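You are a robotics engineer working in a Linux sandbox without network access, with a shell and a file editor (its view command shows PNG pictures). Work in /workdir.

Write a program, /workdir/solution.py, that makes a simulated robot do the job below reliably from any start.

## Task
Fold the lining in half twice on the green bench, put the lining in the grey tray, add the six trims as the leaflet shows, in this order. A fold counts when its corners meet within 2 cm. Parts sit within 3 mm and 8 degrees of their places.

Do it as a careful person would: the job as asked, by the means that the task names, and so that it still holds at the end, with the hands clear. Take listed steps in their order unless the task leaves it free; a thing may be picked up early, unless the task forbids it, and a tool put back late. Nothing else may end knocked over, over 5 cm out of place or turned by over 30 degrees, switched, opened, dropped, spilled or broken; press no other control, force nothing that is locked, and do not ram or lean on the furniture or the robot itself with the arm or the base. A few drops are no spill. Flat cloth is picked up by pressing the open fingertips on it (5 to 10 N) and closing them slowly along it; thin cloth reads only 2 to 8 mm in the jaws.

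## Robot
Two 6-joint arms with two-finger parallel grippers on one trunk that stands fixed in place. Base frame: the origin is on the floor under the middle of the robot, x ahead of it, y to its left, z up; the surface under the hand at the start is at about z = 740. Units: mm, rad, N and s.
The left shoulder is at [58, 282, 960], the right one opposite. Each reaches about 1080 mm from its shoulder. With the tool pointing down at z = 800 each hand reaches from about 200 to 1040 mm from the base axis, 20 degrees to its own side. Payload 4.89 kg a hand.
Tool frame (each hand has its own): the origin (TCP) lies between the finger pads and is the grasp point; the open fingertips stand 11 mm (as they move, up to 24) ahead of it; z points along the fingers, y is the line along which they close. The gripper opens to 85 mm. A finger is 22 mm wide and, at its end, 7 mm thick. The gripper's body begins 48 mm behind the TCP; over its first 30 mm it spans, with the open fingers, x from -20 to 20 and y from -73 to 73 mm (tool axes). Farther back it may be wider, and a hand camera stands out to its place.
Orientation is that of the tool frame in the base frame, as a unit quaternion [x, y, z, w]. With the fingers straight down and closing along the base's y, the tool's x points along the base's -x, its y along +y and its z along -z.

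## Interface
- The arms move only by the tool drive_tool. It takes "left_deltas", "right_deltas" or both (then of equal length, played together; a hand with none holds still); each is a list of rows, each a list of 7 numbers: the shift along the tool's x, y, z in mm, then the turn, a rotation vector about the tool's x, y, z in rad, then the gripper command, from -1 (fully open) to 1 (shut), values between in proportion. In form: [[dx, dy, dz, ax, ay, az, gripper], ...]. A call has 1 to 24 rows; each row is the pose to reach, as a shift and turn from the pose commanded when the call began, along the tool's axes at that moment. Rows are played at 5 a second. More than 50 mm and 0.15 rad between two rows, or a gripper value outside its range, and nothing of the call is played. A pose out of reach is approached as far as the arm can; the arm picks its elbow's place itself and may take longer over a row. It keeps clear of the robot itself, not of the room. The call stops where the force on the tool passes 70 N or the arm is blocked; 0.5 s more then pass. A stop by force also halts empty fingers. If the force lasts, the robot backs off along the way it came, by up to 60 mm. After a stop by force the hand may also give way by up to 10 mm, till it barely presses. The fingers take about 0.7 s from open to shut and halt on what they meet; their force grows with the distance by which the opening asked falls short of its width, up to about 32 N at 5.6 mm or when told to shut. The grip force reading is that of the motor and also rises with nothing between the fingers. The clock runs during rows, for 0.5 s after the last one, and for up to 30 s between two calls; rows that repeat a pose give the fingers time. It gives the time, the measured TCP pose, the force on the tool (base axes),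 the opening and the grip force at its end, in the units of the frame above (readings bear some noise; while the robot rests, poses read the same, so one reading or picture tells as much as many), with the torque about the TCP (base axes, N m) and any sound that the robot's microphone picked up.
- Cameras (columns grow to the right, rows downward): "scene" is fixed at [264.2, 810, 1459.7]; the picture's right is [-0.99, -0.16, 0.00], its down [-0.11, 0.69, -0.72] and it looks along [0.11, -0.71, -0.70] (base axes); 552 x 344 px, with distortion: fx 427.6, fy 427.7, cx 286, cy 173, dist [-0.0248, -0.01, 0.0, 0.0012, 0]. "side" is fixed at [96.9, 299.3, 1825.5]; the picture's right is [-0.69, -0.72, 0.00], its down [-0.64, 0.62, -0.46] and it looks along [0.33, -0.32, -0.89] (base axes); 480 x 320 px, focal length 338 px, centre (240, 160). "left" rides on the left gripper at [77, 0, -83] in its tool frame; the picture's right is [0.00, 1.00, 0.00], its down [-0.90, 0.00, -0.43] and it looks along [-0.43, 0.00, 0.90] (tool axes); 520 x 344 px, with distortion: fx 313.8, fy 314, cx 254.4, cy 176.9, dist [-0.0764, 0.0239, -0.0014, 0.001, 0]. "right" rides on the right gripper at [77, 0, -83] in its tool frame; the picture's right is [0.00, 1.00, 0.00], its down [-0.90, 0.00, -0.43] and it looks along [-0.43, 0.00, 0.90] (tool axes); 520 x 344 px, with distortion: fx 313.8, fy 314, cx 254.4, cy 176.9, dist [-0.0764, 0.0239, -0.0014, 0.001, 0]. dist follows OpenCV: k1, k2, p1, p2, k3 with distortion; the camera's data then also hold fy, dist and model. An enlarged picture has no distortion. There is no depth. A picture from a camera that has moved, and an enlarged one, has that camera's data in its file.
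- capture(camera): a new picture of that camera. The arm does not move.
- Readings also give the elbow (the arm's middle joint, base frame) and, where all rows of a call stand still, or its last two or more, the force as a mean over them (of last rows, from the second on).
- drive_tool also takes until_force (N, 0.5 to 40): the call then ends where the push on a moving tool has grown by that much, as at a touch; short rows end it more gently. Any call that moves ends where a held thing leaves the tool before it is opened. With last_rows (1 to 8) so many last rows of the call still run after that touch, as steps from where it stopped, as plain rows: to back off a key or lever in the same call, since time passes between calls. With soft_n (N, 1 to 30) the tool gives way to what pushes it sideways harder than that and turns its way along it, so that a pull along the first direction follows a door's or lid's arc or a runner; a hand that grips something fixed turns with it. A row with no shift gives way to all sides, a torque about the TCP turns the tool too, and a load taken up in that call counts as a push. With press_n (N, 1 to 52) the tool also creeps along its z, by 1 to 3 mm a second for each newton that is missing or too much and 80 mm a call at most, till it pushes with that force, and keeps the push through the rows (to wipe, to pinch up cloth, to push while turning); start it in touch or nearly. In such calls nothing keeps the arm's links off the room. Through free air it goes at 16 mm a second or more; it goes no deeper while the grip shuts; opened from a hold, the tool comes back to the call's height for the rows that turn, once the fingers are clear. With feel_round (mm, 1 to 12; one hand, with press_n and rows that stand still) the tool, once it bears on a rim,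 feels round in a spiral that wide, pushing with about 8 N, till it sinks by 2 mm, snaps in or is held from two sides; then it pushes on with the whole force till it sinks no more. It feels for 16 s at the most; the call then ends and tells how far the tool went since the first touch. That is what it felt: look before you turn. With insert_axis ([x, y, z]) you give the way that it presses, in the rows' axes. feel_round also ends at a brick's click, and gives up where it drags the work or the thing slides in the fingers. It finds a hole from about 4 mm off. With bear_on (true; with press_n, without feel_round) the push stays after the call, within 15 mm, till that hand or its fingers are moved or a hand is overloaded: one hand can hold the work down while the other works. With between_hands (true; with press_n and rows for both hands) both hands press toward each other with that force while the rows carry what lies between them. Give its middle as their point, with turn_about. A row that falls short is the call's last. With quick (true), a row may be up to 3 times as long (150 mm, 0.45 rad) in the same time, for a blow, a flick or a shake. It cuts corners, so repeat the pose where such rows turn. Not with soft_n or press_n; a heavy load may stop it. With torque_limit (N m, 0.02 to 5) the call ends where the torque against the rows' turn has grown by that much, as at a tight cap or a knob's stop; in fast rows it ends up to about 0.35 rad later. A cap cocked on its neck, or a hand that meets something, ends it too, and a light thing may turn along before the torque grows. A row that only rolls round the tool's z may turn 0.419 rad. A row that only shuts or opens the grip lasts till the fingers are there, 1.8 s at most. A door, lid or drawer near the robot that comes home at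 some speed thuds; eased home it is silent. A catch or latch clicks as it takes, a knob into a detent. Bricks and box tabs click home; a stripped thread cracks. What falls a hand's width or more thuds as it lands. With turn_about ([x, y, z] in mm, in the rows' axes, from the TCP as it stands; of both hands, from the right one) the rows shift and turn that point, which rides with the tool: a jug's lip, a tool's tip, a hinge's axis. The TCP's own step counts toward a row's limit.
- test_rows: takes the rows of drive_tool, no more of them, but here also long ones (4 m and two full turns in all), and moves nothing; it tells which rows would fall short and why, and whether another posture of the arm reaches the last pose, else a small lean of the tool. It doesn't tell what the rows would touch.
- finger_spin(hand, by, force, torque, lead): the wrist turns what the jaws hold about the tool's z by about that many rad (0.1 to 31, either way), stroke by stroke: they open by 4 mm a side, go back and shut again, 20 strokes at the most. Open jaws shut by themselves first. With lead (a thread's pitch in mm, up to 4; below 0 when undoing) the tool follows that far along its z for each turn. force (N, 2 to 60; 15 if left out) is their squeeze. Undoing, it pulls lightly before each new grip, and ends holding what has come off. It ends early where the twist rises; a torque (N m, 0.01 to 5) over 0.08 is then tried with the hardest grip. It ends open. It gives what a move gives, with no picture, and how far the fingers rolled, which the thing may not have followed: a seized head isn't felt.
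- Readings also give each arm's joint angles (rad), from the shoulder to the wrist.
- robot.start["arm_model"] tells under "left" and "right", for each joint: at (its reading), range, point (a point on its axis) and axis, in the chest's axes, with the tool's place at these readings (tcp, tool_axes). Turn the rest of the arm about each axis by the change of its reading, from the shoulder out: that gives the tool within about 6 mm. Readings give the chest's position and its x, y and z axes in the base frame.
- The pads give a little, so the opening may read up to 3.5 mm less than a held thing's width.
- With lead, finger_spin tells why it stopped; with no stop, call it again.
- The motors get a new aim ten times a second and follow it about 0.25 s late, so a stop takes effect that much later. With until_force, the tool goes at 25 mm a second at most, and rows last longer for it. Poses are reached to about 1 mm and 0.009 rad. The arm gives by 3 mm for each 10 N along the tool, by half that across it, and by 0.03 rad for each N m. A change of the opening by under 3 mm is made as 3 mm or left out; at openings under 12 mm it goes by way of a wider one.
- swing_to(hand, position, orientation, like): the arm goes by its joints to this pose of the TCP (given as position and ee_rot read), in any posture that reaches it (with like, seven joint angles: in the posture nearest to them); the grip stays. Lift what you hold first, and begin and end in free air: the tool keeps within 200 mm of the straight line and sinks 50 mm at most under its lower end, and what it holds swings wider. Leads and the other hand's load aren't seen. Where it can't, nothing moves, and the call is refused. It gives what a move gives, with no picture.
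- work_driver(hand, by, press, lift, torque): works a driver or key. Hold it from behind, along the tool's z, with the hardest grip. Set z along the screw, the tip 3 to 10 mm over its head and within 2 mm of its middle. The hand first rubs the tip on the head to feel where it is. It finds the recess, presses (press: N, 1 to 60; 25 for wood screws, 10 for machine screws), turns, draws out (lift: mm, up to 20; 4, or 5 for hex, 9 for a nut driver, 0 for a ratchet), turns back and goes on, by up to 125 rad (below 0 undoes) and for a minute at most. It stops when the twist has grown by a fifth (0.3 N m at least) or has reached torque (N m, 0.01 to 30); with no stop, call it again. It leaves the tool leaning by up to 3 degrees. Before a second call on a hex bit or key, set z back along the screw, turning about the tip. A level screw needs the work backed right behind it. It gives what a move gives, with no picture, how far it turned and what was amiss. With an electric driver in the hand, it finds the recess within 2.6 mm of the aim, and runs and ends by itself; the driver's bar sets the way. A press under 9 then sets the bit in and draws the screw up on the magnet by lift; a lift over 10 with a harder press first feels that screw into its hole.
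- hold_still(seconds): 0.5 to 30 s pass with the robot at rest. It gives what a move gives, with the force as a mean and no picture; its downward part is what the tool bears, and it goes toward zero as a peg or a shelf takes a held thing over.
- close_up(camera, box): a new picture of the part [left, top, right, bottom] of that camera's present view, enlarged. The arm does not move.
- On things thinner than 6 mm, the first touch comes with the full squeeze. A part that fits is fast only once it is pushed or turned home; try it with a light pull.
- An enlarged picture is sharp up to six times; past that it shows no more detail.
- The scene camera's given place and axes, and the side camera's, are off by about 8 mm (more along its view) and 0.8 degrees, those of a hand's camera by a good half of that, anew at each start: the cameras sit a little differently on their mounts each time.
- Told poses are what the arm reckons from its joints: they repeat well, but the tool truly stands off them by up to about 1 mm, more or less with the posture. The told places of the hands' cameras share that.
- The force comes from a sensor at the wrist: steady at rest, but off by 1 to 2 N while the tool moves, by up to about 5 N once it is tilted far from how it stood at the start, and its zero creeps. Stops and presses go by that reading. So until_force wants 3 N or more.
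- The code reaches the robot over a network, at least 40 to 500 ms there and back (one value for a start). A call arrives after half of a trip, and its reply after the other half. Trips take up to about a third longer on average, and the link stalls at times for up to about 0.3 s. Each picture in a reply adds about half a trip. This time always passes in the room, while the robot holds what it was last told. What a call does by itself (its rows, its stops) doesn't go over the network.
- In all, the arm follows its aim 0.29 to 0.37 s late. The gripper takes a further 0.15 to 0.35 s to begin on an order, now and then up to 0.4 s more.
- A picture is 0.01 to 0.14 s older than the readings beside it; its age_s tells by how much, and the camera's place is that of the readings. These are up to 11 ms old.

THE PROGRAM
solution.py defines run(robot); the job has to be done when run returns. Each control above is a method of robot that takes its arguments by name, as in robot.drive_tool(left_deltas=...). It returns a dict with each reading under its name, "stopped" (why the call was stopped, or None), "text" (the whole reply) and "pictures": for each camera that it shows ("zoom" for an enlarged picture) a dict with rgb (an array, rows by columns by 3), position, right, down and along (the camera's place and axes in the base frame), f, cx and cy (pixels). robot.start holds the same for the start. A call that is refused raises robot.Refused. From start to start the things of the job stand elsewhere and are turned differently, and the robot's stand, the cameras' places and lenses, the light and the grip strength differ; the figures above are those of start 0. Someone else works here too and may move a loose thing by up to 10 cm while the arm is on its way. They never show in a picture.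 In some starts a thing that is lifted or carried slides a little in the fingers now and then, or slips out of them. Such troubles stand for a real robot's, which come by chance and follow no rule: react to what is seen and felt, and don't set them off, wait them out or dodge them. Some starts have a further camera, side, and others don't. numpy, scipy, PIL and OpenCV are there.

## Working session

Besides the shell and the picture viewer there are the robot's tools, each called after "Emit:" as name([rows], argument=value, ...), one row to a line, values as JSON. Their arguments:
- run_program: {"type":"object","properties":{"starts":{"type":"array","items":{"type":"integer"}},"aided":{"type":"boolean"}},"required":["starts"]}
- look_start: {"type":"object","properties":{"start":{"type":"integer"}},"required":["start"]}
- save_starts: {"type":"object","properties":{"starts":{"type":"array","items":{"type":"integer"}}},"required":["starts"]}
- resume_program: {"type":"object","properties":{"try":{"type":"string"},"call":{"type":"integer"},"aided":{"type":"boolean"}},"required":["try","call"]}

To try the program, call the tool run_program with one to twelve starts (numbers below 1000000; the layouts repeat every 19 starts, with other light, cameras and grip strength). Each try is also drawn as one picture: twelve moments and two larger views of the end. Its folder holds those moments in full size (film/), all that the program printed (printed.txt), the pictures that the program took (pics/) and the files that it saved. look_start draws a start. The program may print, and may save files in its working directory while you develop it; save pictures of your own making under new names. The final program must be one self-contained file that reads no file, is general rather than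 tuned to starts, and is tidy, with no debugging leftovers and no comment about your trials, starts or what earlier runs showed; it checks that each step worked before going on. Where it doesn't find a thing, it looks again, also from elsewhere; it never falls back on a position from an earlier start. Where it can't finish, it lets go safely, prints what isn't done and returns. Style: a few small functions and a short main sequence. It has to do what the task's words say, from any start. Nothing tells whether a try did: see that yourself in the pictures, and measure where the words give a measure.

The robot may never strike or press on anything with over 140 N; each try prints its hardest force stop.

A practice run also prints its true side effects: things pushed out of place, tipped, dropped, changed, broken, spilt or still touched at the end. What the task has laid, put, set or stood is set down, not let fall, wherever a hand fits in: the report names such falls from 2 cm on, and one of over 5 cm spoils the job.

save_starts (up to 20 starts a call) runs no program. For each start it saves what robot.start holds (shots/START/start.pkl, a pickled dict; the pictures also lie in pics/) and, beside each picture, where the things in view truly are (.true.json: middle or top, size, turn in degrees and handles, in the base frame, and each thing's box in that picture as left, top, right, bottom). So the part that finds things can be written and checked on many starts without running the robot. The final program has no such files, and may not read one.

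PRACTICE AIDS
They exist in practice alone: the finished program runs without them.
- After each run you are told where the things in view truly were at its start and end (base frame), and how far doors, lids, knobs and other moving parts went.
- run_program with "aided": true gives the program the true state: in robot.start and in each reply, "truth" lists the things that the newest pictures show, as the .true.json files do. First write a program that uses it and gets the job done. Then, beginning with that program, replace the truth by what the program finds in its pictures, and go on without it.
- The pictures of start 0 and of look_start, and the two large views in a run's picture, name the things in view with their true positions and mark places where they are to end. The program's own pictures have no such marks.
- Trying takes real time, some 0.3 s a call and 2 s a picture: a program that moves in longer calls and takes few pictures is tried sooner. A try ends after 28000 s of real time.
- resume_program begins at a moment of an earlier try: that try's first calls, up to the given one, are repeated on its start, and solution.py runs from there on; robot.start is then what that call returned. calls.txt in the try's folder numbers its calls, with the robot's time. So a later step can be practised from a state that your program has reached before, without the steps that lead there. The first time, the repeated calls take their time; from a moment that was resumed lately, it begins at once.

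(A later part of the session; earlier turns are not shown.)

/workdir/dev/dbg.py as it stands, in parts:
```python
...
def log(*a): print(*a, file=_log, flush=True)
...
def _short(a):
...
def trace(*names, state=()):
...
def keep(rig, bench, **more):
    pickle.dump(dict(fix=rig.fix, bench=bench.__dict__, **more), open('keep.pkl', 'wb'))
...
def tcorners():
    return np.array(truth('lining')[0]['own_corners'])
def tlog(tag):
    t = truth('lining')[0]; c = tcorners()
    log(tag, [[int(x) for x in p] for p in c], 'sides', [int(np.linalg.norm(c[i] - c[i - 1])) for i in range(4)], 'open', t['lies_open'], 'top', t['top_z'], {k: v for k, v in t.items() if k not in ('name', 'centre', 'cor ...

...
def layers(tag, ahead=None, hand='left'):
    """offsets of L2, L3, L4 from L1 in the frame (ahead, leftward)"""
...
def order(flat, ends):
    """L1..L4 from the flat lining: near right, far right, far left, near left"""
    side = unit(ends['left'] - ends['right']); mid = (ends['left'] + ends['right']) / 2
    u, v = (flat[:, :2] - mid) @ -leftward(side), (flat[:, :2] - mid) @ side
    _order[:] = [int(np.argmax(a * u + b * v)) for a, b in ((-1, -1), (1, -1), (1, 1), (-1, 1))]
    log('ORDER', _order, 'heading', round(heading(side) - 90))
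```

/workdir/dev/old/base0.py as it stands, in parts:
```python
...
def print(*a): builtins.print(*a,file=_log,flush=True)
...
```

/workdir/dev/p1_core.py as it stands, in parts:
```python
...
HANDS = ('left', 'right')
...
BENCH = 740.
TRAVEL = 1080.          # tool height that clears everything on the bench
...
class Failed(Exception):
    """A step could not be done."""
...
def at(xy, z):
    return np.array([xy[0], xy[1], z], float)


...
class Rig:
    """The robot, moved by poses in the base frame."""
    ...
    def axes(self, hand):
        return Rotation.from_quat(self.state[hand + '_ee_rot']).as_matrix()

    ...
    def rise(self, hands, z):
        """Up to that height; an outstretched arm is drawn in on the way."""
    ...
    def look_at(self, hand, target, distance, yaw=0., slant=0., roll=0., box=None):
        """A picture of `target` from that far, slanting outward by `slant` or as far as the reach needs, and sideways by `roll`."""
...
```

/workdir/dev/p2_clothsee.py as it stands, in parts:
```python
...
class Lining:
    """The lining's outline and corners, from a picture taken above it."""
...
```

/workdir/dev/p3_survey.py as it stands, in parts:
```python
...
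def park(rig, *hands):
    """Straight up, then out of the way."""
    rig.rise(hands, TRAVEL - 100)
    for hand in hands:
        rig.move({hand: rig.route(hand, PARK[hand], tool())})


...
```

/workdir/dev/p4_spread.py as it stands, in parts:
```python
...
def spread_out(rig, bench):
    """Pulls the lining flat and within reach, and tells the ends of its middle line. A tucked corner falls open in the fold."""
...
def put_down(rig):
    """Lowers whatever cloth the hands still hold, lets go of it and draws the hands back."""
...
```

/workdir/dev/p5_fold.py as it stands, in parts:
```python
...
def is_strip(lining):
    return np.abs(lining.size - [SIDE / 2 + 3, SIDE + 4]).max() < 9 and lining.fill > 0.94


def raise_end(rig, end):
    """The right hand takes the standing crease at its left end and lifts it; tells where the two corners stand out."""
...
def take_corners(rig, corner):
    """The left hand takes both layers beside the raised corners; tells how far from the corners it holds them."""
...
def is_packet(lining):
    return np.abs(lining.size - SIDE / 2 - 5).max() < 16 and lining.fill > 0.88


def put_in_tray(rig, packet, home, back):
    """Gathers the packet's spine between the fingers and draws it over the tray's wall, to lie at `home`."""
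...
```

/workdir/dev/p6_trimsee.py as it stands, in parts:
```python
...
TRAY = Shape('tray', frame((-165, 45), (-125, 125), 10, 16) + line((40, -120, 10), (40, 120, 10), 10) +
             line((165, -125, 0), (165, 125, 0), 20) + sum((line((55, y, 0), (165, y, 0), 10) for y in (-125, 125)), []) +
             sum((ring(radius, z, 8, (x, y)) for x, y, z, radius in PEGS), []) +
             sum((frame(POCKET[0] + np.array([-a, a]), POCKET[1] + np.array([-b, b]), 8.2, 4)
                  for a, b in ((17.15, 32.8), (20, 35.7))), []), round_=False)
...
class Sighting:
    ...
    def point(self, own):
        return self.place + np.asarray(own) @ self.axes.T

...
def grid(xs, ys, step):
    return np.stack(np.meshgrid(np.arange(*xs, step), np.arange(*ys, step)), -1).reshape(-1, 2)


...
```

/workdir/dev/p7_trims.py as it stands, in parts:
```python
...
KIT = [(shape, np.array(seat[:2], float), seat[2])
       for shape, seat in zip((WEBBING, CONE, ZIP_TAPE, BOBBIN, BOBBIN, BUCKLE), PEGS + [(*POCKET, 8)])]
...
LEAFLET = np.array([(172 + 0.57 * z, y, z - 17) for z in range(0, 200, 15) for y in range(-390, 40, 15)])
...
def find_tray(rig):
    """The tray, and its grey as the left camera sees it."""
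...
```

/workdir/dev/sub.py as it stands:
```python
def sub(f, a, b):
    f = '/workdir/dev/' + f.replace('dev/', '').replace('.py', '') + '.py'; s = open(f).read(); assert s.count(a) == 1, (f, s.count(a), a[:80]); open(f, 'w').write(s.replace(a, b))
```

```bash
cd /workdir
cat > dev/p8_main.py <<'E'


# ---------------------------------------------------------------- the job

def fold_lining(rig, bench):
    """Spreads the lining and folds it twice; tells how it lies then."""
    end = first_fold(rig, bench, spread_out(rig, bench))
    strip = find_lining(rig, end + [60, -140])
    if not is_strip(strip):
        raise Failed('the first fold has come out askew')
    packet = find_lining(rig, second_fold(rig, bench, strip, take_corners(rig, raise_end(rig, end))))
    if not is_packet(packet):
        raise Failed('the second fold has come out askew')
    return packet


def stow_lining(rig, packet):
    """Puts the folded lining in the tray's compartment; tells where the tray is."""
    park(rig, 'right')
    tray = find_tray(rig)
    home = tray.point(COMPARTMENT)[:2]
    put_in_tray(rig, packet, home, tray.axes[:2, 1])
    packet = Lining(rig.look_at('left', at(home, BENCH), 300), 750)
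    note('stowed', packet)
    return tray


def run(robot):
    rig = Rig(robot)
    to_do = ['fold the lining', 'put it in the tray'] + [f'add the {shape.name}' for shape, _, _ in KIT]
    try:
        packet = fold_lining(rig, survey(rig))
        to_do.pop(0)
        tray = stow_lining(rig, packet)
        to_do.pop(0)
        for done in range(len(KIT)):
            add_trim(rig, tray, KIT[:done])
            to_do.pop(0)
    except (Failed, robot.Refused) as failure:
        print(f'Stopped, as {failure}. Not done: {", ".join(to_do)}.')
        put_down(rig)
    with suppress(Failed, robot.Refused):
        rig.rise(HANDS, TRAVEL - 100)
E
cat > tmp/ed.py <<'E'
from sub import sub
sub('p5_fold', "depth=28., tip=-4", "depth=61., tip=-2")
sub('p5_fold', "force=7, swing", "force=12, swing")
sub('p6_trimsee', "POCKET = np.array([75., -45.])\n", "POCKET = np.array([75., -45.])\nCOMPARTMENT = np.array([-60., 0., -11.])\n")
sub('p7_trims', '''    """Points on the tray, the leaflet behind it and the trims that are in their places."""
''', '''    """Points on the tray, the leaflet behind it, the lining and the trims that are in their places."""
''')
sub('p7_trims', "np.vstack([TRAY.edges.mean(1), LEAFLET, *trims])", "np.vstack([TRAY.edges.mean(1), LEAFLET, STOWED, *trims])")
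sub('p7_trims', "for y in range(-390, 40, 15)])\n", "for y in range(-390, 40, 15)])\nSTOWED = np.array([COMPARTMENT + (x, y, 35) for x, y in grid((-75, 76), (-75, 76), 25)])\n")
E
PYTHONPATH=dev python3 tmp/ed.py
cat > dev/e59.py <<'E'
_ff, _sf, _pit, _run, _at = first_fold, second_fold, put_in_tray, run, add_trim
_fl = find_lining; _stage = ['']; _ends = [None]
def first_fold(rig, bench, ends):
    tlog('RESULT flat'); _ends[0] = (tcorners(), ends); r = _ff(rig, bench, ends); _stage[0] = 'strip'; return r
def second_fold(*a):
    r = _sf(*a); _stage[0] = 'packet'; return r
def find_lining(rig, *a):
    r = _fl(rig, *a)
    if _stage[0] == 'strip': tlog('RESULT strip ' + str(is_strip(r)) + str(r.size)); order(*_ends[0])
    if _stage[0] == 'packet': layers('packet ' + _short(r).split('[\'')[0], r.ahead); tlog('RESULT packet')
    _stage[0] = ''
    return r
_note = note
def note(tag, *a):
    if tag == 'stowed': layers('tray ' + _short(a[0]).split('[\'')[0], a[0].ahead); tlog('RESULT tray')
    else: _note(tag, *a)
def add_trim(rig, tray, placed):
    _at(rig, tray, placed); log('RESULT', KIT[len(placed)][0].name, rig.state['clock'])
_sv = survey
def survey(rig):
    b = _sv(rig); keep(rig, b); log('site', b.site, 'spot', b.spot, 'wall', b.wall); return b
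trace('find_lining', 'first_fold', 'raise_end', 'take_corners', 'second_fold', 'put_in_tray', 'survey', 'put_down', 'opening_pull', 'towing_pull', 'fold_lining', 'stow_lining', 'add_trim', 'find_tray', state=('pinch', 'slide'))
def run(robot):
    try: _run(robot)
    except Exception:
        import traceback; log('RESULT CRASH', traceback.format_exc()[-600:])
CAP[0] = 1100
E
dev/mk e59
```

```text
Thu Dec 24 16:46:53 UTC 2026
checked 1577 lines DUPLICATES {'survey', 'add_trim', 'run', 'second_fold', 'find_lining', 'note', 'first_fold'}
```

Emit:
run_program(starts=[563,564,565,566,567,568,569,570,571,572,573,574], aided=true)

```text
start 563: the program ran to its end; ended at 415 s after 259 calls; force stops 0; side effects: none; picture: runs/083_start563/film.png
truly, at the start (base frame, mm): lining middle [437.0, -505.0, 757.0], its own corners [[404.0, -528.0, 741.0], [350.0, -473.0, 741.0], [394.0, -463.0, 773.0], [513.0, -596.0, 741.0]], 28% lying open; green bench top [670.0, 75.0, 740.0], turned 90.0 degrees; grey tray top [410.0, 120.0, 746.0], turned -90.0 degrees; small webbing roll middle [490.0, 392.0, 761.0], turned 176.0 degrees; small thread cone middle [588.0, 473.0, 759.0], turned -164.0 degrees; zip tape roll middle [501.0, 302.0, 764.0], turned 120.0 degrees; wound bobbin middle [412.0, 380.0, 755.0], turned -90.0 degrees; wound bobbin middle [409.0, 332.0, 755.0], turned 83.0 degrees; strap buckle middle [327.0, 366.0, 759.0], turned 7.0 degrees; trims board middle [465.0, 340.0, 747.0], turned -90.0 degrees; grey tray middle [470.0, 120.0, 774.0], turned -90.0 degrees; tray leaflet middle [740.0, -60.0, 873.0], turned -90.0 degrees
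truly, at the end (base frame, mm): lining middle [519.0, -468.0, 742.0], its own corners [[668.0, -630.0, 741.0], [353.0, -604.0, 741.0], [403.0, -441.0, 742.0], [676.0, -315.0, 741.0]], 86% lying open; green bench top [670.0, 75.0, 740.0], turned 90.0 degrees; grey tray top [410.0, 120.0, 746.0], turned -90.0 degrees; small webbing roll middle [490.0, 392.0, 761.0], turned 176.0 degrees; small thread cone middle [588.0, 473.0, 759.0], turned -164.0 degrees; zip tape roll middle [501.0, 302.0, 764.0], turned 120.0 degrees; wound bobbin middle [412.0, 380.0, 755.0], turned -90.0 degrees; wound bobbin middle [409.0, 332.0, 755.0], turned 83.0 degrees; strap buckle middle [327.0, 366.0, 759.0], turned 7.0 degrees; trims board middle [465.0, 340.0, 747.0], turned -90.0 degrees; grey tray middle [470.0, 120.0, 774.0], turned -90.0 degrees
Stopped, as the lining could not be spread flat. Not done: fold the lining, put it in the tray, add the webbing roll, add the thread cone, add the zip tape roll, add the bobbin, add the bobbin, add the buckle.

start 564: the program crashed; ended at 1607 s after 1100 calls; force stops 1, the hardest at 70 N; side effects: none; picture: runs/083_start564/film.png
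truly, at the start (base frame, mm): lining middle [448.0, -456.0, 754.0], its own corners [[422.0, -498.0, 741.0], [353.0, -455.0, 741.0], [413.0, -302.0, 741.0], [549.0, -519.0, 741.0]], 37% lying open; green bench top [620.0, 125.0, 740.0], turned 90.0 degrees; grey tray top [360.0, 170.0, 746.0], turned -90.0 degrees; small webbing roll middle [539.0, 377.0, 761.0], turned 18.0 degrees; small thread cone middle [550.0, 485.0, 784.0], turned 137.0 degrees; zip tape roll middle [397.0, 363.0, 764.0], turned 83.0 degrees; wound bobbin middle [425.0, 426.0, 755.0], turned 8.0 degrees; wound bobbin middle [328.0, 362.0, 755.0], turned -126.0 degrees; strap buckle middle [265.0, 361.0, 755.0], turned -177.0 degrees; tray leaflet middle [690.0, -10.0, 873.0], turned -90.0 degrees; trims board middle [414.0, 404.0, 747.0], turned -94.0 degrees; grey tray middle [420.0, 170.0, 774.0], turned -90.0 degrees; roll of pouch cloth middle [854.0, -400.0, 782.0], turned -180.0 degrees
truly, at the end (base frame, mm): lining middle [363.0, 172.0, 750.0], its own corners [[441.0, 101.0, 748.0], [441.0, 99.0, 747.0], [438.0, 100.0, 750.0], [432.0, 101.0, 749.0]], 26% lying open; green bench top [620.0, 125.0, 740.0], turned 90.0 degrees; grey tray top [360.0, 170.0, 746.0], turned -90.0 degrees; small webbing roll middle [549.0, 256.0, 770.0], turned 12.0 degrees; small thread cone middle [553.0, 171.0, 797.0], turned 43.0 degrees; zip tape roll middle [549.0, 86.0, 773.0], turned 29.0 degrees; wound bobbin middle [424.0, 397.0, 761.0], turned -14.0 degrees; wound bobbin middle [493.0, 210.0, 764.0], turned -168.0 degrees; strap buckle middle [265.0, 361.0, 755.0], turned -177.0 degrees; tray leaflet middle [696.0, -6.0, 873.0], turned -91.0 degrees; grey tray middle [420.0, 170.0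, 774.0], turned -90.0 degrees; trims board middle [414.0, 404.0, 747.0], turned -94.0 degrees
calls

start 565: the program ran to its end; ended at 918 s after 491 calls; force stops 0; side effects: none; picture: runs/083_start565/film.png
truly, at the start (base frame, mm): lining middle [443.0, -378.0, 754.0], its own corners [[403.0, -411.0, 740.0], [352.0, -354.0, 741.0], [453.0, -216.0, 741.0], [525.0, -474.0, 741.0]], 38% lying open; green bench top [620.0, 125.0, 740.0], turned 90.0 degrees; grey tray top [360.0, 170.0, 746.0], turned -90.0 degrees; small webbing roll middle [523.0, 372.0, 761.0], turned 145.0 degrees; small thread cone middle [513.0, 456.0, 788.0], turned -179.0 degrees; zip tape roll middle [428.0, 389.0, 764.0], turned -166.0 degrees; wound bobbin middle [362.0, 430.0, 755.0], turned -90.0 degrees; wound bobbin middle [359.0, 326.0, 755.0], turned -111.0 degrees; strap buckle middle [305.0, 436.0, 758.0], turned -111.0 degrees; grey tray middle [420.0, 170.0, 774.0], turned -90.0 degrees; tray leaflet middle [690.0, -10.0, 873.0], turned -90.0 degrees; roll of pouch cloth middle [854.0, -400.0, 782.0], turned -180.0 degrees; trims board middle [415.0, 390.0, 747.0], turned -90.0 degrees; roll of pouch cloth middle [969.0, -410.0, 790.0], turned -180.0 degrees
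truly, at the end (base frame, mm): lining middle [368.0, 172.0, 751.0], its own corners [[451.0, 109.0, 748.0], [447.0, 107.0, 748.0], [451.0, 107.0, 747.0], [446.0, 105.0, 747.0]], 24% lying open; green bench top [620.0, 125.0, 740.0], turned 90.0 degrees; grey tray top [358.0, 170.0, 746.0], turned -90.0 degrees; small webbing roll middle [549.0, 255.0, 770.0], turned 101.0 degrees; small thread cone middle [550.0, 170.0, 797.0], turned 147.0 degrees; zip tape roll middle [547.0, 85.0, 773.0], turned 147.0 degrees; wound bobbin middle [492.0, 265.0, 764.0], turned -105.0 degrees; wound bobbin middle [492.0, 210.0, 764.0], turned 167.0 degrees; strap buckle middle [493.0, 125.0, 764.0], turned -90.0 degrees; grey tray middle [418.0, 170.0, 774.0], turned -90.0 degrees; tray leaflet middle [690.0, -10.0, 873.0], turned -90.0 degrees; trims board middle [415.0, 390.0, 747.0], turned -90.0 degrees

start 566: the program ran to its end; ended at 749 s after 446 calls; force stops 0; side effects: none; picture: runs/083_start566/film.png
truly, at the start (base frame, mm): lining middle [479.0, -492.0, 757.0], its own corners [[443.0, -518.0, 741.0], [434.0, -497.0, 758.0], [440.0, -371.0, 741.0], [587.0, -550.0, 741.0]], 31% lying open; green bench top [670.0, 75.0, 740.0], turned 90.0 degrees; grey tray top [410.0, 120.0, 746.0], turned -90.0 degrees; small webbing roll middle [611.0, 299.0, 761.0], turned -123.0 degrees; small thread cone middle [539.0, 429.0, 784.0], turned -84.0 degrees; zip tape roll middle [480.0, 305.0, 764.0], turned -90.0 degrees; wound bobbin middle [370.0, 293.0, 755.0], turned 114.0 degrees; wound bobbin middle [411.0, 358.0, 755.0], turned -111.0 degrees; strap buckle middle [332.0, 344.0, 760.0], turned -177.0 degrees; tray leaflet middle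 [740.0, -60.0, 873.0], turned -90.0 degrees; grey tray middle [470.0, 120.0, 774.0], turned -90.0 degrees; trims board middle [465.0, 340.0, 747.0], turned -90.0 degrees; roll of pouch cloth middle [904.0, -450.0, 782.0], turned -180.0 degrees
truly, at the end (base frame, mm): lining middle [413.0, 125.0, 751.0], its own corners [[488.0, 49.0, 747.0], [487.0, 43.0, 747.0], [490.0, 67.0, 749.0], [480.0, 50.0, 748.0]], 25% lying open; green bench top [670.0, 75.0, 740.0], turned 90.0 degrees; grey tray top [408.0, 120.0, 746.0], turned -90.0 degrees; small webbing roll middle [597.0, 205.0, 770.0], turned -136.0 degrees; small thread cone middle [601.0, 120.0, 797.0], turned 169.0 degrees; zip tape roll middle [597.0, 36.0, 773.0], turned -132.0 degrees; wound bobbin middle [541.0, 160.0, 764.0], turned 133.0 degrees; wound bobbin middle [541.0, 216.0, 764.0], turned -148.0 degrees; strap buckle middle [543.0, 76.0, 764.0], turned 90.0 degrees; grey tray middle [468.0, 120.0, 774.0], turned -90.0 degrees; tray leaflet middle [740.0, -60.0, 873.0], turned -90.0 degrees; trims board middle [465.0, 340.0, 747.0], turned -90.0 degrees

start 567: the program ran to its end; ended at 743 s after 499 calls; force stops 0; side effects: none; picture: runs/083_start567/film.png
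truly, at the start (base frame, mm): lining middle [484.0, -421.0, 756.0], its own corners [[457.0, -459.0, 741.0], [389.0, -440.0, 767.0], [439.0, -271.0, 741.0], [591.0, -467.0, 741.0]], 36% lying open; green bench top [670.0, 75.0, 740.0], turned 90.0 degrees; grey tray top [410.0, 120.0, 746.0], turned -90.0 degrees; small webbing roll middle [593.0, 299.0, 761.0], turned -92.0 degrees; small thread cone middle [627.0, 428.0, 783.0], turned 105.0 degrees; zip tape roll middle [484.0, 303.0, 764.0], turned -92.0 degrees; wound bobbin middle [418.0, 380.0, 755.0], turned -92.0 degrees; wound bobbin middle [431.0, 329.0, 755.0], turned -75.0 degrees; strap buckle middle [324.0, 328.0, 757.0], turned -50.0 degrees; tray leaflet middle [740.0, -60.0, 873.0], turned -90.0 degrees; roll of pouch cloth middle [904.0, -450.0, 782.0], turned -180.0 degrees; grey tray middle [470.0, 120.0, 774.0], turned -90.0 degrees; trims board middle [470.0, 338.0, 747.0], turned -92.0 degrees; roll of pouch cloth middle [1019.0, -460.0, 790.0], turned -180.0 degrees
truly, at the end (base frame, mm): lining middle [413.0, 126.0, 751.0], its own corners [[484.0, 49.0, 747.0], [482.0, 44.0, 747.0], [482.0, 58.0, 750.0], [478.0, 46.0, 749.0]], 24% lying open; green bench top [670.0, 75.0, 740.0], turned 90.0 degrees; grey tray top [410.0, 120.0, 746.0], turned -90.0 degrees; small webbing roll middle [600.0, 206.0, 770.0], turned -99.0 degrees; small thread cone middle [603.0, 120.0, 797.0], turned 25.0 degrees; zip tape roll middle [599.0, 36.0, 773.0], turned -130.0 degrees; wound bobbin middle [544.0, 215.0, 764.0], turned -109.0 degrees; wound bobbin middle [544.0, 160.0, 764.0], turned -97.0 degrees; strap buckle middle [544.0, 76.0, 764.0], turned -90.0 degrees; grey tray middle [470.0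, 120.0, 774.0], turned -90.0 degrees; tray leaflet middle [740.0, -60.0, 873.0], turned -90.0 degrees; trims board middle [470.0, 338.0, 747.0], turned -92.0 degrees

start 568: the program ran to its end; ended at 1027 s after 513 calls; force stops 3, the hardest at 70 N; side effects: none; picture: runs/083_start568/film.png
truly, at the start (base frame, mm): lining middle [485.0, -382.0, 756.0], its own corners [[445.0, -404.0, 741.0], [434.0, -382.0, 754.0], [452.0, -308.0, 743.0], [557.0, -458.0, 741.0]], 26% lying open; green bench top [620.0, 125.0, 740.0], turned 90.0 degrees; grey tray top [360.0, 170.0, 746.0], turned -90.0 degrees; small webbing roll middle [542.0, 358.0, 761.0], turned -89.0 degrees; small thread cone middle [447.0, 481.0, 784.0], turned -148.0 degrees; zip tape roll middle [425.0, 341.0, 764.0], turned -79.0 degrees; wound bobbin middle [363.0, 428.0, 755.0], turned -89.0 degrees; wound bobbin middle [364.0, 363.0, 755.0], turned -89.0 degrees; strap buckle middle [275.0, 368.0, 758.0], turned 126.0 degrees; tray leaflet middle [692.0, -66.0, 873.0], turned -90.0 degrees; roll of pouch cloth middle [854.0, -400.0, 782.0], turned -180.0 degrees; trims board middle [417.0, 390.0, 747.0], turned -89.0 degrees; grey tray middle [420.0, 170.0, 774.0], turned -90.0 degrees
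truly, at the end (base frame, mm): lining middle [363.0, 179.0, 750.0], its own corners [[442.0, 116.0, 749.0], [434.0, 104.0, 748.0], [441.0, 106.0, 747.0], [438.0, 105.0, 747.0]], 25% lying open; green bench top [620.0, 125.0, 740.0], turned 90.0 degrees; grey tray top [359.0, 171.0, 746.0], turned -90.0 degrees; small webbing roll middle [549.0, 256.0, 770.0], turned -96.0 degrees; small thread cone middle [552.0, 170.0, 797.0], turned 107.0 degrees; zip tape roll middle [548.0, 85.0, 773.0], turned -177.0 degrees; wound bobbin middle [493.0, 211.0, 764.0], turned -131.0 degrees; wound bobbin middle [493.0, 266.0, 764.0], turned -102.0 degrees; strap buckle middle [493.0, 125.0, 764.0], turned 90.0 degrees; grey tray middle [419.0, 171.0, 774.0], turned -90.0 degrees; trims board middle [417.0, 390.0, 747.0], turned -89.0 degrees; tray leaflet middle [692.0, -66.0, 873.0], turned -90.0 degrees

start 569: the program ran to its end; ended at 724 s after 444 calls; force stops 0; side effects: none; picture: runs/083_start569/film.png
truly, at the start (base frame, mm): lining middle [455.0, -415.0, 754.0], its own corners [[419.0, -426.0, 741.0], [384.0, -369.0, 742.0], [472.0, -260.0, 741.0], [524.0, -518.0, 741.0]], 36% lying open; green bench top [670.0, 75.0, 740.0], turned 90.0 degrees; grey tray top [410.0, 120.0, 746.0], turned -90.0 degrees; small webbing roll middle [580.0, 369.0, 761.0], turned -60.0 degrees; small thread cone middle [481.0, 385.0, 788.0], turned 36.0 degrees; zip tape roll middle [480.0, 293.0, 764.0], turned -135.0 degrees; wound bobbin middle [412.0, 380.0, 755.0], turned -90.0 degrees; wound bobbin middle [382.0, 281.0, 755.0], turned -16.0 degrees; strap buckle middle [348.0, 382.0, 758.0], turned 25.0 degrees; trims board middle [465.0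, 340.0, 747.0], turned -90.0 degrees; grey tray middle [470.0, 120.0, 774.0], turned -90.0 degrees; roll of pouch cloth middle [904.0, -450.0, 782.0], turned -180.0 degrees; tray leaflet middle [740.0, -60.0, 873.0], turned -90.0 degrees
truly, at the end (base frame, mm): lining middle [415.0, 120.0, 751.0], its own corners [[500.0, 63.0, 747.0], [489.0, 50.0, 749.0], [492.0, 47.0, 748.0], [486.0, 48.0, 747.0]], 24% lying open; green bench top [670.0, 75.0, 740.0], turned 90.0 degrees; grey tray top [409.0, 120.0, 746.0], turned -90.0 degrees; small webbing roll middle [599.0, 206.0, 770.0], turned -92.0 degrees; small thread cone middle [602.0, 120.0, 797.0], turned -19.0 degrees; zip tape roll middle [599.0, 35.0, 773.0], turned -133.0 degrees; wound bobbin middle [543.0, 215.0, 764.0], turned -136.0 degrees; wound bobbin middle [543.0, 160.0, 764.0], turned 35.0 degrees; strap buckle middle [545.0, 74.0, 764.0], turned -90.0 degrees; grey tray middle [469.0, 120.0, 774.0], turned -90.0 degrees; tray leaflet middle [740.0, -60.0, 873.0], turned -90.0 degrees; trims board middle [465.0, 340.0, 747.0], turned -90.0 degrees

start 570: the program crashed; ended at 1676 s after 1100 calls; force stops 0; side effects: none; picture: runs/083_start570/film.png
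truly, at the start (base frame, mm): lining middle [407.0, -355.0, 753.0], its own corners [[380.0, -401.0, 741.0], [317.0, -346.0, 741.0], [361.0, -203.0, 741.0], [522.0, -417.0, 741.0]], 38% lying open; green bench top [620.0, 125.0, 740.0], turned 90.0 degrees; grey tray top [360.0, 170.0, 746.0], turned -90.0 degrees; small webbing roll middle [540.0, 433.0, 761.0], turned -9.0 degrees; small thread cone middle [466.0, 446.0, 788.0], turned -84.0 degrees; zip tape roll middle [418.0, 368.0, 764.0], turned -84.0 degrees; wound bobbin middle [406.0, 421.0, 755.0], turned 35.0 degrees; wound bobbin middle [357.0, 361.0, 755.0], turned -50.0 degrees; strap buckle middle [247.0, 392.0, 755.0], turned 75.0 degrees; tray leaflet middle [690.0, -10.0, 873.0], turned -90.0 degrees; grey tray middle [420.0, 170.0, 774.0], turned -90.0 degrees; roll of pouch cloth middle [854.0, -400.0, 782.0], turned -180.0 degrees; trims board middle [400.0, 401.0, 747.0], turned -84.0 degrees
truly, at the end (base frame, mm): lining middle [361.0, 174.0, 751.0], its own corners [[431.0, 106.0, 749.0], [421.0, 95.0, 749.0], [434.0, 96.0, 747.0], [430.0, 96.0, 747.0]], 24% lying open; green bench top [620.0, 125.0, 740.0], turned 90.0 degrees; grey tray top [360.0, 169.0, 746.0], turned -90.0 degrees; small webbing roll middle [550.0, 253.0, 770.0], turned -34.0 degrees; small thread cone middle [553.0, 168.0, 797.0], turned -121.0 degrees; zip tape roll middle [549.0, 84.0, 773.0], turned 178.0 degrees; wound bobbin middle [493.0, 209.0, 764.0], turned 6.0 degrees; wound bobbin middle [493.0, 264.0, 764.0], turned -67.0 degrees; strap buckle middle [456.0, 546.0, 772.0], turned 90.0 degrees; trims board middle [399.0, 400.0, 747.0], turned -84.0 degrees; grey tray middle [420.0, 169.0, 774.0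], turned -90.0 degrees
calls

start 571: the program ran to its end; ended at 823 s after 534 calls; force stops 0; side effects: none; picture: runs/083_start571/film.png
truly, at the start (base frame, mm): lining middle [535.0, -412.0, 753.0], its own corners [[492.0, -449.0, 741.0], [447.0, -378.0, 741.0], [543.0, -260.0, 741.0], [618.0, -510.0, 741.0]], 39% lying open; green bench top [670.0, 75.0, 740.0], turned 90.0 degrees; grey tray top [410.0, 120.0, 746.0], turned -90.0 degrees; small webbing roll middle [586.0, 300.0, 761.0], turned -94.0 degrees; small thread cone middle [585.0, 474.0, 759.0], turned 177.0 degrees; zip tape roll middle [476.0, 308.0, 764.0], turned -94.0 degrees; wound bobbin middle [457.0, 366.0, 755.0], turned 154.0 degrees; wound bobbin middle [401.0, 367.0, 755.0], turned 131.0 degrees; strap buckle middle [313.0, 346.0, 757.0], turned -23.0 degrees; tray leaflet middle [740.0, -60.0, 873.0], turned -90.0 degrees; roll of pouch cloth middle [904.0, -450.0, 782.0], turned -180.0 degrees; grey tray middle [470.0, 120.0, 774.0], turned -90.0 degrees; trims board middle [464.0, 344.0, 747.0], turned -94.0 degrees
truly, at the end (base frame, mm): lining middle [409.0, 125.0, 750.0], its own corners [[496.0, 71.0, 747.0], [479.0, 52.0, 754.0], [488.0, 50.0, 748.0], [482.0, 53.0, 747.0]], 26% lying open; green bench top [670.0, 75.0, 740.0], turned 90.0 degrees; grey tray top [410.0, 120.0, 746.0], turned -90.0 degrees; small webbing roll middle [600.0, 206.0, 770.0], turned -104.0 degrees; small thread cone middle [603.0, 120.0, 797.0], turned 151.0 degrees; zip tape roll middle [601.0, 35.0, 773.0], turned -112.0 degrees; wound bobbin middle [543.0, 160.0, 764.0], turned 134.0 degrees; wound bobbin middle [543.0, 216.0, 764.0], turned 118.0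 degrees; strap buckle middle [545.0, 76.0, 764.0], turned -91.0 degrees; grey tray middle [470.0, 120.0, 774.0], turned -90.0 degrees; tray leaflet middle [740.0, -60.0, 873.0], turned -90.0 degrees; trims board middle [464.0, 344.0, 747.0], turned -94.0 degrees

start 572: the program ran to its end; ended at 744 s after 493 calls; force stops 0; side effects: none; picture: runs/083_start572/film.png
truly, at the start (base frame, mm): lining middle [426.0, -448.0, 758.0], its own corners [[394.0, -480.0, 741.0], [342.0, -437.0, 755.0], [368.0, -394.0, 745.0], [524.0, -515.0, 741.0]], 27% lying open; green bench top [620.0, 125.0, 740.0], turned 90.0 degrees; grey tray top [360.0, 170.0, 746.0], turned -90.0 degrees; small webbing roll middle [582.0, 346.0, 760.0], turned -114.0 degrees; small thread cone middle [529.0, 421.0, 788.0], turned 93.0 degrees; zip tape roll middle [418.0, 372.0, 764.0], turned -18.0 degrees; wound bobbin middle [312.0, 428.0, 755.0], turned -132.0 degrees; wound bobbin middle [407.0, 433.0, 755.0], turned 87.0 degrees; strap buckle middle [295.0, 350.0, 759.0], turned 19.0 degrees; tray leaflet middle [690.0, -10.0, 873.0], turned -90.0 degrees; grey tray middle [420.0, 170.0, 774.0], turned -90.0 degrees; trims board middle [415.0, 390.0, 747.0], turned -90.0 degrees
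truly, at the end (base frame, mm): lining middle [358.0, 174.0, 750.0], its own corners [[434.0, 98.0, 747.0], [433.0, 96.0, 747.0], [437.0, 112.0, 749.0], [425.0, 95.0, 749.0]], 26% lying open; green bench top [620.0, 125.0, 740.0], turned 90.0 degrees; grey tray top [356.0, 169.0, 746.0], turned -90.0 degrees; small webbing roll middle [547.0, 254.0, 770.0], turned -137.0 degrees; small thread cone middle [549.0, 169.0, 797.0], turned 65.0 degrees; zip tape roll middle [546.0, 84.0, 773.0], turned -67.0 degrees; wound bobbin middle [490.0, 209.0, 764.0], turned 177.0 degrees; wound bobbin middle [490.0, 264.0, 764.0], turned 72.0 degrees; strap buckle middle [491.0, 124.0, 764.0], turned 90.0 degrees; grey tray middle [416.0, 169.0, 774.0], turned -90.0 degrees; tray leaflet middle [690.0, -10.0, 873.0], turned -90.0 degrees; trims board middle [415.0, 390.0, 747.0], turned -90.0 degrees

start 573: the program ran to its end; ended at 712 s after 438 calls; force stops 0; side effects: none; picture: runs/083_start573/film.png
truly, at the start (base frame, mm): lining middle [524.0, -470.0, 755.0], its own corners [[509.0, -512.0, 741.0], [434.0, -485.0, 744.0], [473.0, -320.0, 741.0], [630.0, -528.0, 741.0]], 36% lying open; green bench top [720.0, 25.0, 740.0], turned 90.0 degrees; grey tray top [460.0, 70.0, 746.0], turned -90.0 degrees; small webbing roll middle [608.0, 373.0, 760.0], turned -4.0 degrees; small thread cone middle [434.0, 339.0, 788.0], turned 68.0 degrees; zip tape roll middle [547.0, 258.0, 764.0], turned -88.0 degrees; wound bobbin middle [497.0, 314.0, 755.0], turned 154.0 degrees; wound bobbin middle [479.0, 265.0, 755.0], turned -88.0 degrees; strap buckle middle [361.0, 263.0, 753.0], turned -165.0 degrees; tray leaflet middle [790.0, -110.0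, 873.0], turned -90.0 degrees; grey tray middle [520.0, 70.0, 774.0], turned -90.0 degrees; trims board middle [531.0, 292.0, 747.0], turned -88.0 degrees
truly, at the end (base frame, mm): lining middle [463.0, 73.0, 751.0], its own corners [[546.0, 19.0, 748.0], [537.0, 1.0, 749.0], [538.0, -3.0, 748.0], [534.0, -2.0, 747.0]], 24% lying open; green bench top [720.0, 25.0, 740.0], turned 90.0 degrees; grey tray top [457.0, 71.0, 746.0], turned -90.0 degrees; small webbing roll middle [647.0, 155.0, 770.0], turned -111.0 degrees; small thread cone middle [650.0, 70.0, 797.0], turned 40.0 degrees; zip tape roll middle [647.0, -15.0, 773.0], turned -127.0 degrees; wound bobbin middle [591.0, 110.0, 764.0], turned 114.0 degrees; wound bobbin middle [591.0, 165.0, 764.0], turned -118.0 degrees; strap buckle middle [592.0, 25.0, 764.0], turned -90.0 degrees; grey tray middle [517.0, 70.0, 774.0], turned -90.0 degrees; tray leaflet middle [790.0, -110.0, 873.0], turned -90.0 degrees; trims board middle [531.0, 292.0, 747.0], turned -88.0 degrees

start 574: the program ran to its end; ended at 736 s after 497 calls; force stops 0; side effects: none; picture: runs/083_start574/film.png
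truly, at the start (base frame, mm): lining middle [366.0, -433.0, 759.0], its own corners [[320.0, -468.0, 741.0], [298.0, -389.0, 747.0], [323.0, -369.0, 760.0], [451.0, -514.0, 741.0]], 27% lying open; green bench top [620.0, 125.0, 740.0], turned 90.0 degrees; grey tray top [360.0, 170.0, 746.0], turned -90.0 degrees; small webbing roll middle [543.0, 357.0, 761.0], turned 56.0 degrees; small thread cone middle [482.0, 448.0, 788.0], turned -81.0 degrees; zip tape roll middle [435.0, 351.0, 764.0], turned 38.0 degrees; wound bobbin middle [394.0, 424.0, 755.0], turned -47.0 degrees; wound bobbin middle [351.0, 334.0, 755.0], turned 75.0 degrees; strap buckle middle [274.0, 421.0, 759.0], turned -33.0 degrees; tray leaflet middle [691.0, -38.0, 873.0], turned -90.0 degrees; roll of pouch cloth middle [854.0, -400.0, 782.0], turned -180.0 degrees; trims board middle [396.0, 383.0, 747.0], turned -91.0 degrees; grey tray middle [420.0, 170.0, 774.0], turned -90.0 degrees; roll of pouch cloth middle [969.0, -410.0, 790.0], turned -180.0 degrees
truly, at the end (base frame, mm): lining middle [363.0, 173.0, 750.0], its own corners [[440.0, 104.0, 749.0], [439.0, 99.0, 747.0], [438.0, 104.0, 756.0], [435.0, 104.0, 749.0]], 26% lying open; green bench top [620.0, 125.0, 740.0], turned 90.0 degrees; grey tray top [357.0, 170.0, 746.0], turned -90.0 degrees; small webbing roll middle [547.0, 254.0, 770.0], turned 48.0 degrees; small thread cone middle [550.0, 170.0, 797.0], turned -109.0 degrees; zip tape roll middle [547.0, 84.0, 773.0], turned -9.0 degrees; wound bobbin middle [491.0, 264.0, 764.0], turned -72.0 degrees; wound bobbin middle [492.0, 210.0, 764.0], turned 26.0 degrees; strap buckle middle [492.0, 124.0, 764.0], turned -90.0 degrees; grey tray middle [417.0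, 170.0, 774.0], turned -90.0 degrees; tray leaflet middle [691.0, -38.0, 873.0], turned -90.0 degrees; trims board middle [396.0, 383.0, 747.0], turned -91.0 degrees
```

```bash
cd /workdir; python3 tmp/cl.py 083; for f in runs/083_*; do echo $f $(grep -c "\] failed" $f/log.txt) $(grep -c "\] aside" $f/log.txt) $(grep -h "\] failed" $f/log.txt | sed 's/.*failed//' | sort | uniq -c | tr '\n' ';'); done
```

```text
563  ooooototototototototototot! t 415 
564  ooooototttttFrSTX t 711 h -21 T L (6,-9) R (0,-7) up (4,10,-2) ins (30,21) true (29,13) (32,21) | (166,162) r15 (0,-5) (-12,-2) (-4,-5) = 12 g 6.7 | (164,156) r0 (0,1) (-10,2) (-4,0) = 10 
565  oooootttttFrST t 914 h 29 T L (8,-3) R (3,-6) up (0,3,1) ins (30,20) true (29,20) (31,23) | (161,162) r11 (2,-5) (-5,-2) (0,-2) = 7 g 6.8 | (160,155) r8 (5,1) (1,2) (5,3) = 6 
566  ooottttFrST t 746 h -15 T L (3,-5) R (2,-3) up (0,6,-2) ins (30,22) true (29,17) (31,22) | (164,162) r11 (2,0) (-7,0) (-1,0) = 9 g 5.5 | (161,161) r0 (1,5) (-7,7) (2,23) = 23 
567  oootototttottoFrST t 741 h -13 T L (6,-10) R (-1,-6) up (0,10,-1) ins (30,22) true (29,14) (30,23) | (164,162) r14 (-2,-5) (-10,-8) (-9,-7) = 12 g 4.5 | (161,156) r-3 (2,6) (-4,3) (-1,15) = 15 
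568  ooootottttX!tX!tX!tttFrST t 1023 h 45 T L (5,-5) R (1,-3) up (1,5,-1) ins (30,21) true (29,18) (30,22) | (162,161) r10 (1,-2) (-8,-5) (-2,1) = 9 g 4.1 | (161,158) r2 (2,1) (-5,0) (4,11) = 14 
569  ooootttFrST t 721 h 37 T L (9,-4) R (7,-7) up (-1,3,2) ins (30,21) true (32,18) (33,20) | (162,161) r8 (5,-5) (1,2) (7,3) = 8 g 4.4 | (166,157) r2 (6,-1) (3,2) (14,15) = 20 
570  ooottttotFrST t 697 h 49 T L (9,-3) R (5,-5) up (1,3,2) ins (30,21) true (30,23) (32,20) | (161,162) r-1 (5,-4) (-4,-5) (0,-2) = 9 g 6.7 | (159,155) r-3 (4,1) (-10,0) (0,10) = 14 
571  ooooototttFrST t 820 h 9 T L (6,-9) R (5,-10) up (-1,8,-2) ins (30,22) true (29,17) (30,24) | (160,163) r9 (4,-8) (-5,-3) (2,-2) = 9 g 4.8 | (167,160) r2 (6,-3) (-3,-1) (15,18) = 26 
572  ooootoottFrST t 742 h -24 T L (5,-8) R (2,-7) up (-2,7,-1) ins (30,22) true (29,15) (31,23) | (165,164) r14 (3,-6) (-7,-10) (0,-5) = 12 g 7.2 | (161,158) r1 (0,2) (-8,0) (3,16) = 19 
573  oooottttttFrST t 709 h 34 T L (8,-3) R (4,-6) up (0,2,0) ins (30,19) true (29,21) (30,23) | (160,162) r9 (3,-5) (-1,-3) (2,0) = 5 g 8.4 | (165,159) r0 (4,0) (3,3) (12,22) = 25 
574  oooototttttttFrST t 734 h -11 T L (6,-5) R (0,-2) up (-1,5,-2) ins (30,21) true (29,17) (32,22) | (166,161) r12 (-1,1) (-5,5) (0,1) = 10 g 8.3 | (163,154) r2 (1,5) (-4,5) (-1,5) = 10 
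runs/083_start563 0 0
runs/083_start564 9 1 1 a hand met something; 5 the bobbin has been moved; 1 the bobbin has slipped out of the fingers; 2 the fingers could not get round the bobbin;
runs/083_start565 1 1 1 the bobbin has been moved;
runs/083_start566 0 1
runs/083_start567 0 1
runs/083_start568 0 1
runs/083_start569 0 1
runs/083_start570 4 1 4 the buckle was not found;
runs/083_start571 0 3
runs/083_start572 0 2
runs/083_start573 0 0
runs/083_start574 0 1
```

```bash
cd /workdir; grep -v "^    !call" runs/083_start564/log.txt | sed -n '/RESULT zip/,$p' | cut -c1-250 | head -60; grep "^    !call" runs/083_start564/log.txt | grep -v "as much as" | cut -c1-200 | tail -5
```

```text
RESULT zip tape roll 575.0
[299-337 s81 t575 r828] add_trim  Sighting{'place': '[419.5 169.9 756.7]', 'score': '0.6', 'up': '[ 0. -0.  1.]', 'tilt': '0.0', 'middle': '[419.5 169.9 756.7]', 'grey': '[136.5 141.5 141. ]'} ((Shape{'name': 'webbing roll', 'colour': 'black', 'width
  [352 s87 t592] guess <bob 0.71 [424.4 425.7 752.5] t2 err[-0.6 -0.3 -2.5] t0> <bob 0.66 [424.2 426.5 754.2] t1 err[-0.8  0.5 -0.8] t0>
  [353 s87 t592] grasp 0 0.58 18.76 70.59
  [355 s88 t596] again <bob 0.70 [423.2 425.6 755.2] t1 err[-1.8 -0.4  0.2] t0> [-1.1 -1.   1. ]
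  [357 s88 t602] gripped 0.52 25.3
  [358 s88 t602] seat -9.97 11.74
  [363 s89 t608] failed the bobbin has slipped out of the fingers
  [374 s93 t620] seated <tra 0.52 [419.5 170.1 757. ] t0 err[ -0.5   0.1 -17. ] t0 y-0.1/0.0> <bob 0.08 [488.3 208.6 761.7] t11 err[  64.3 -188.4    0.7] t90> [-5.  -0.4 -1.2] -0.86
  [389 s99 t637] guess <bob 0.69 [327.9 362.3 754.3] t6 err[-0.1  0.3 -0.7] t0> <bob 0.68 [328.  362.4 753.9] t0 err[-0.   0.4 -1.1] t0>
  [390 s99 t637] grasp 40 40.1 15.84 13.98
  [392 s100 t643] again <bob 0.63 [326.8 361.9 756.2] t0 err[-1.2 -0.1  1.2] t0> [-1.1 -0.5  2.3]
  [395 s100 t650] gripped 1.63 24.3
  [396 s100 t650] aside 2.35 [400.1 553.9 769.1] [-0.2 -0.1 -1. ] 25.0
  [418 s106 t678] guess <bob 0.73 [394.9 551.7 743.7] t4 err[-0.1 -0.3 -2.3] t0> <bob 0.73 [395.2 551.9 745.2] t1 err[ 0.2 -0.1 -0.8] t0>
  [419 s106 t678] grasp 0 0.38 39.31 163.58
  [421 s107 t683] again <bob 0.71 [394.4 550.4 746.2] t1 err[-0.6 -1.6  0.2] t0> [-0.8 -1.4  1. ]
  [423 s107 t688] gripped 0.95 25.6
  [424 s107 t688] seat -10.05 12.14
  [428 s108 t695] inhand <bob 0.70 [495.1 210.2 799.1] t2 err[ 0.1  0.2 -1.9] t1> [ 0.6  0.3 14. ] [ 0.2 -0.  13.2] [0.6 1.6] 0.93
  [428 s108 t695] tray <tra 0.42 [419.1 170.  757. ] t0 err[ -0.9  -0.  -17. ] t0 y0.1/0.0> [-0.5  0.1  0. ]
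  [430 s108 t698] down2 [ 0.3 -0.2  0.4] [ 1.5 -0.2  2.5] False
  [442 s112 t711] seated <tra 0.54 [419.1 170.3 756.6] t0 err[ -0.9   0.3 -17.4] t0 y0.1/0.0> <bob 0.53 [492.9 210.3 762.4] t1 err[-0.1  0.3 -1.6] t0> [-0.1 -0.   0. ] -1.63
RESULT bobbin 711.1
[337-442 s112 t711 r950] add_trim  Sighting{'place': '[419.1 170.3 756.6]', 'score': '0.5', 'up': '[ 0. -0.  1.]', 'tilt': '0.0', 'middle': '[419.1 170.3 756.6]', 'grey': '[136.5 141.5 141. ]'} ((Shape{'name': 'webbing roll', 'colour': 'black', 'widt
  [457 s118 t729] guess <bob 0.51 [540.9 286.3 753.9] t71 err[ 47.9  76.3 -10.1] t0> <bob 0.42 [552.1 276.4 728.9] t63 err[ 59.1  66.4 -35.1] t0>
  [478 s126 t755] guess <bob 0.39 [351.4 482.9 748.8] t98 err[-72.6  85.9 -12.2] t90> <bob 0.33 [348.9 484.6 747.5] t114 err[-75.1  87.6 -13.5] t90>
  [486 s130 t765] guess <bob 0.37 [417.3 476.8 762.8] t98 err[-6.7 79.8  1.8] t90> <bob 0.33 [425.5 479.1 748.3] t114 err[  1.5  82.1 -12.7] t90>
  [494 s134 t774] guess <bob 0.33 [520.  473.4 737.2] t97 err[ 96.   76.4 -23.8] t90> <bob 0.32 [523.6 476.8 739.3] t115 err[ 99.6  79.8 -21.7] t90>
  [509 s140 t798] guess <bob 0.69 [595.4  27.2 768.9] t99 err[ 102.4 -182.8    4.9] t0> <bob 0.56 [598.5  30.1 751.4] t93 err[ 105.5 -179.9  -12.6] t0>
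  [510 s140 t798] grasp 80 201.95 -0.86 -10.03
  [512 s141 t804] again <bob 0.14 [591.3  30.7 748.8] t103 err[  98.3 -179.3  -15.2] t0> [-7.  -0.5 -3.5]
  [512 s141 t804] failed the bobbin has been moved
  [530 s147 t829] guess <bob 0.45 [535.7 285.8 757.2] t68 err[42.7 75.8 -6.8] t0> <bob 0.33 [552.4 283.8 744.7] t65 err[ 59.4  73.8 -19.3] t0>
  [551 s155 t856] guess <bob 0.63 [271.8 289.2 769.1] t105 err[-152.2 -107.8    8.1] t90> <bob 0.38 [271.7 288.9 766.9] t113 err[-152.3 -108.1    5.9] t90>
  [559 s159 t866] guess <bob 0.59 [557.6 284.  738.9] t74 err[ 64.6  74.  -25.1] t0> <bob 0.41 [550.  277.2 730.7] t64 err[ 57.   67.2 -33.3] t0>
  [574 s165 t887] guess <bob 0.70 [597.7  23.8 752.9] t99 err[ 104.7 -186.2  -11.1] t0> <bob 0.47 [605.1   9.5 717.1] t93 err[ 112.1 -200.5  -46.9] t0>
  [575 s165 t887] grasp 100 262.76 -0.06 -16.84
  [576 s165 t893] failed a hand met something
  [606 s175 t933] guess <bob 0.36 [310.7 486.4 742. ] t98 err[-113.3   89.4  -19. ] t90> <bob 0.33 [311.1 487.1 747.5] t115 err[-112.9   90.1  -13.5] t90>
  [621 s181 t956] guess <bob 0.50 [306.9  90.3 744.5] t99 err[-186.1 -119.7  -19.5] t0> <bob 0.30 [304.6  89.8 746.1] t114 err[-188.4 -120.2  -17.9] t0>
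  [629 s185 t964] guess <bob 0.45 [552.8 223.  753.4] t83 err[ 59.8  13.  -10.6] t0> <bob 0.29 [550.2 228.1 745.5] t64 err[ 57.2  18.1 -18.5] t0>
  [637 s189 t972] guess <bob 0.44 [539.4 287.3 778.7] t101 err[46.4 77.3 14.7] t0> <bob 0.25 [530.5 288.2 773.8] t110 err[37.5 78.2  9.8] t0>
  [658 s197 t1001] guess <bob 0.59 [250.6  72.8 748.8] t101 err[-242.4 -137.2  -15.2] t0> <bob 0.52 [248.3  80.1 750.5] t88 err[-244.7 -129.9  -13.5] t0>
  [659 s197 t1001] grasp 100 193.75 -0.17 -5.17
  [661 s198 t1006] again <bob 0.51 [243.7  82.3 744.9] t57 err[-249.3 -127.7  -19.1] t0> [-5.5  2.2 -2.7]
  [661 s198 t1006] failed the bobbin has been moved
  [679 s204 t1030] guess <bob 0.56 [546.3 287.2 749.9] t74 err[ 53.3  77.2 -14.1] t0> <bob 0.32 [549.1 286.2 749.9] t64 err[ 56.1  76.2 -14.1] t0>
  [700 s212 t1059] guess <bob 0.60 [552.6 287.2 749.8] t75 err[ 59.6  77.2 -14.2] t0> <bob 0.40 [548.3 276.  728.3] t64 err[ 55.3  66.  -35.7] t0>
  [715 s218 t1080] guess <bob 0.50 [309.8  91.5 751.7] t99 err[-183.2 -118.5  -12.3] t0> <bob 0.30 [306.7  92.1 751.4] t113 err[-186.3 -117.9  -12.6] t0>
  [723 s222 t1090] guess <bob 0.48 [553.2 222.9 757.7] t84 err[60.2 12.9 -6.3] t0> <bob 0.29 [553.4 229.  743.4] t64 err[ 60.4  19.  -20.6] t0>
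  [731 s226 t1100] guess <bob 0.44 [537.7 285.9 782.6] t102 err[44.7 75.9 18.6] t0> <bob 0.25 [538.4 288.  782.1] t112 err[45.4 78.  18.1] t0>
  [751 s234 t1129] guess <bob 0.61 [259.1  61.8 761.4] t79 err[-233.9 -148.2   -2.6] t0> <bob 0.61 [260.3  64.3 766.2] t90 err[-232.7 -145.7    2.2] t0>
  [752 s234 t1129] grasp 100 225.7 -0.24 -10.49
  [754 s235 t1135] again <bob 0.19 [264.5  63.2 768.8] t97 err[-228.5 -146.8    4.8] t0> [ 4.2 -1.2  1.9]
  [754 s235 t1135] failed the bobbin has been moved
  [772 s241 t1157] guess <bob 0.60 [549.7 288.8 756.4] t75 err[56.7 78.8 -7.6] t0> <bob 0.41 [549.3 275.5 727.4] t64 err[ 56.3  65.5 -36.6] t0>
  [787 s247 t1174] guess <bob 0.34 [473.9 153.5 758.2] t72 err[-19.1 -56.5  -5.8] t0> <bob 0.49 [471.2 153.5 767.3] t87 err[-21.8 -56.5   3.3] t0>
  [788 s247 t1174] grasp 80 182.68 1.65 -6.94
  [790 s248 t1183] again <bob 0.49 [467.8 152.7 765.8] t76 err[-25.2 -57.3   1.8] t0> [-3.6 -1.  -0.3]
    !call 360 drive_tool [] stopped=stopped in row 3 (left hand): the held thing left the tool; the commanded p []
    !call 576 drive_tool [] stopped=stopped in row 7 (left hand): the force on the tool passed its limit at 70  []
```

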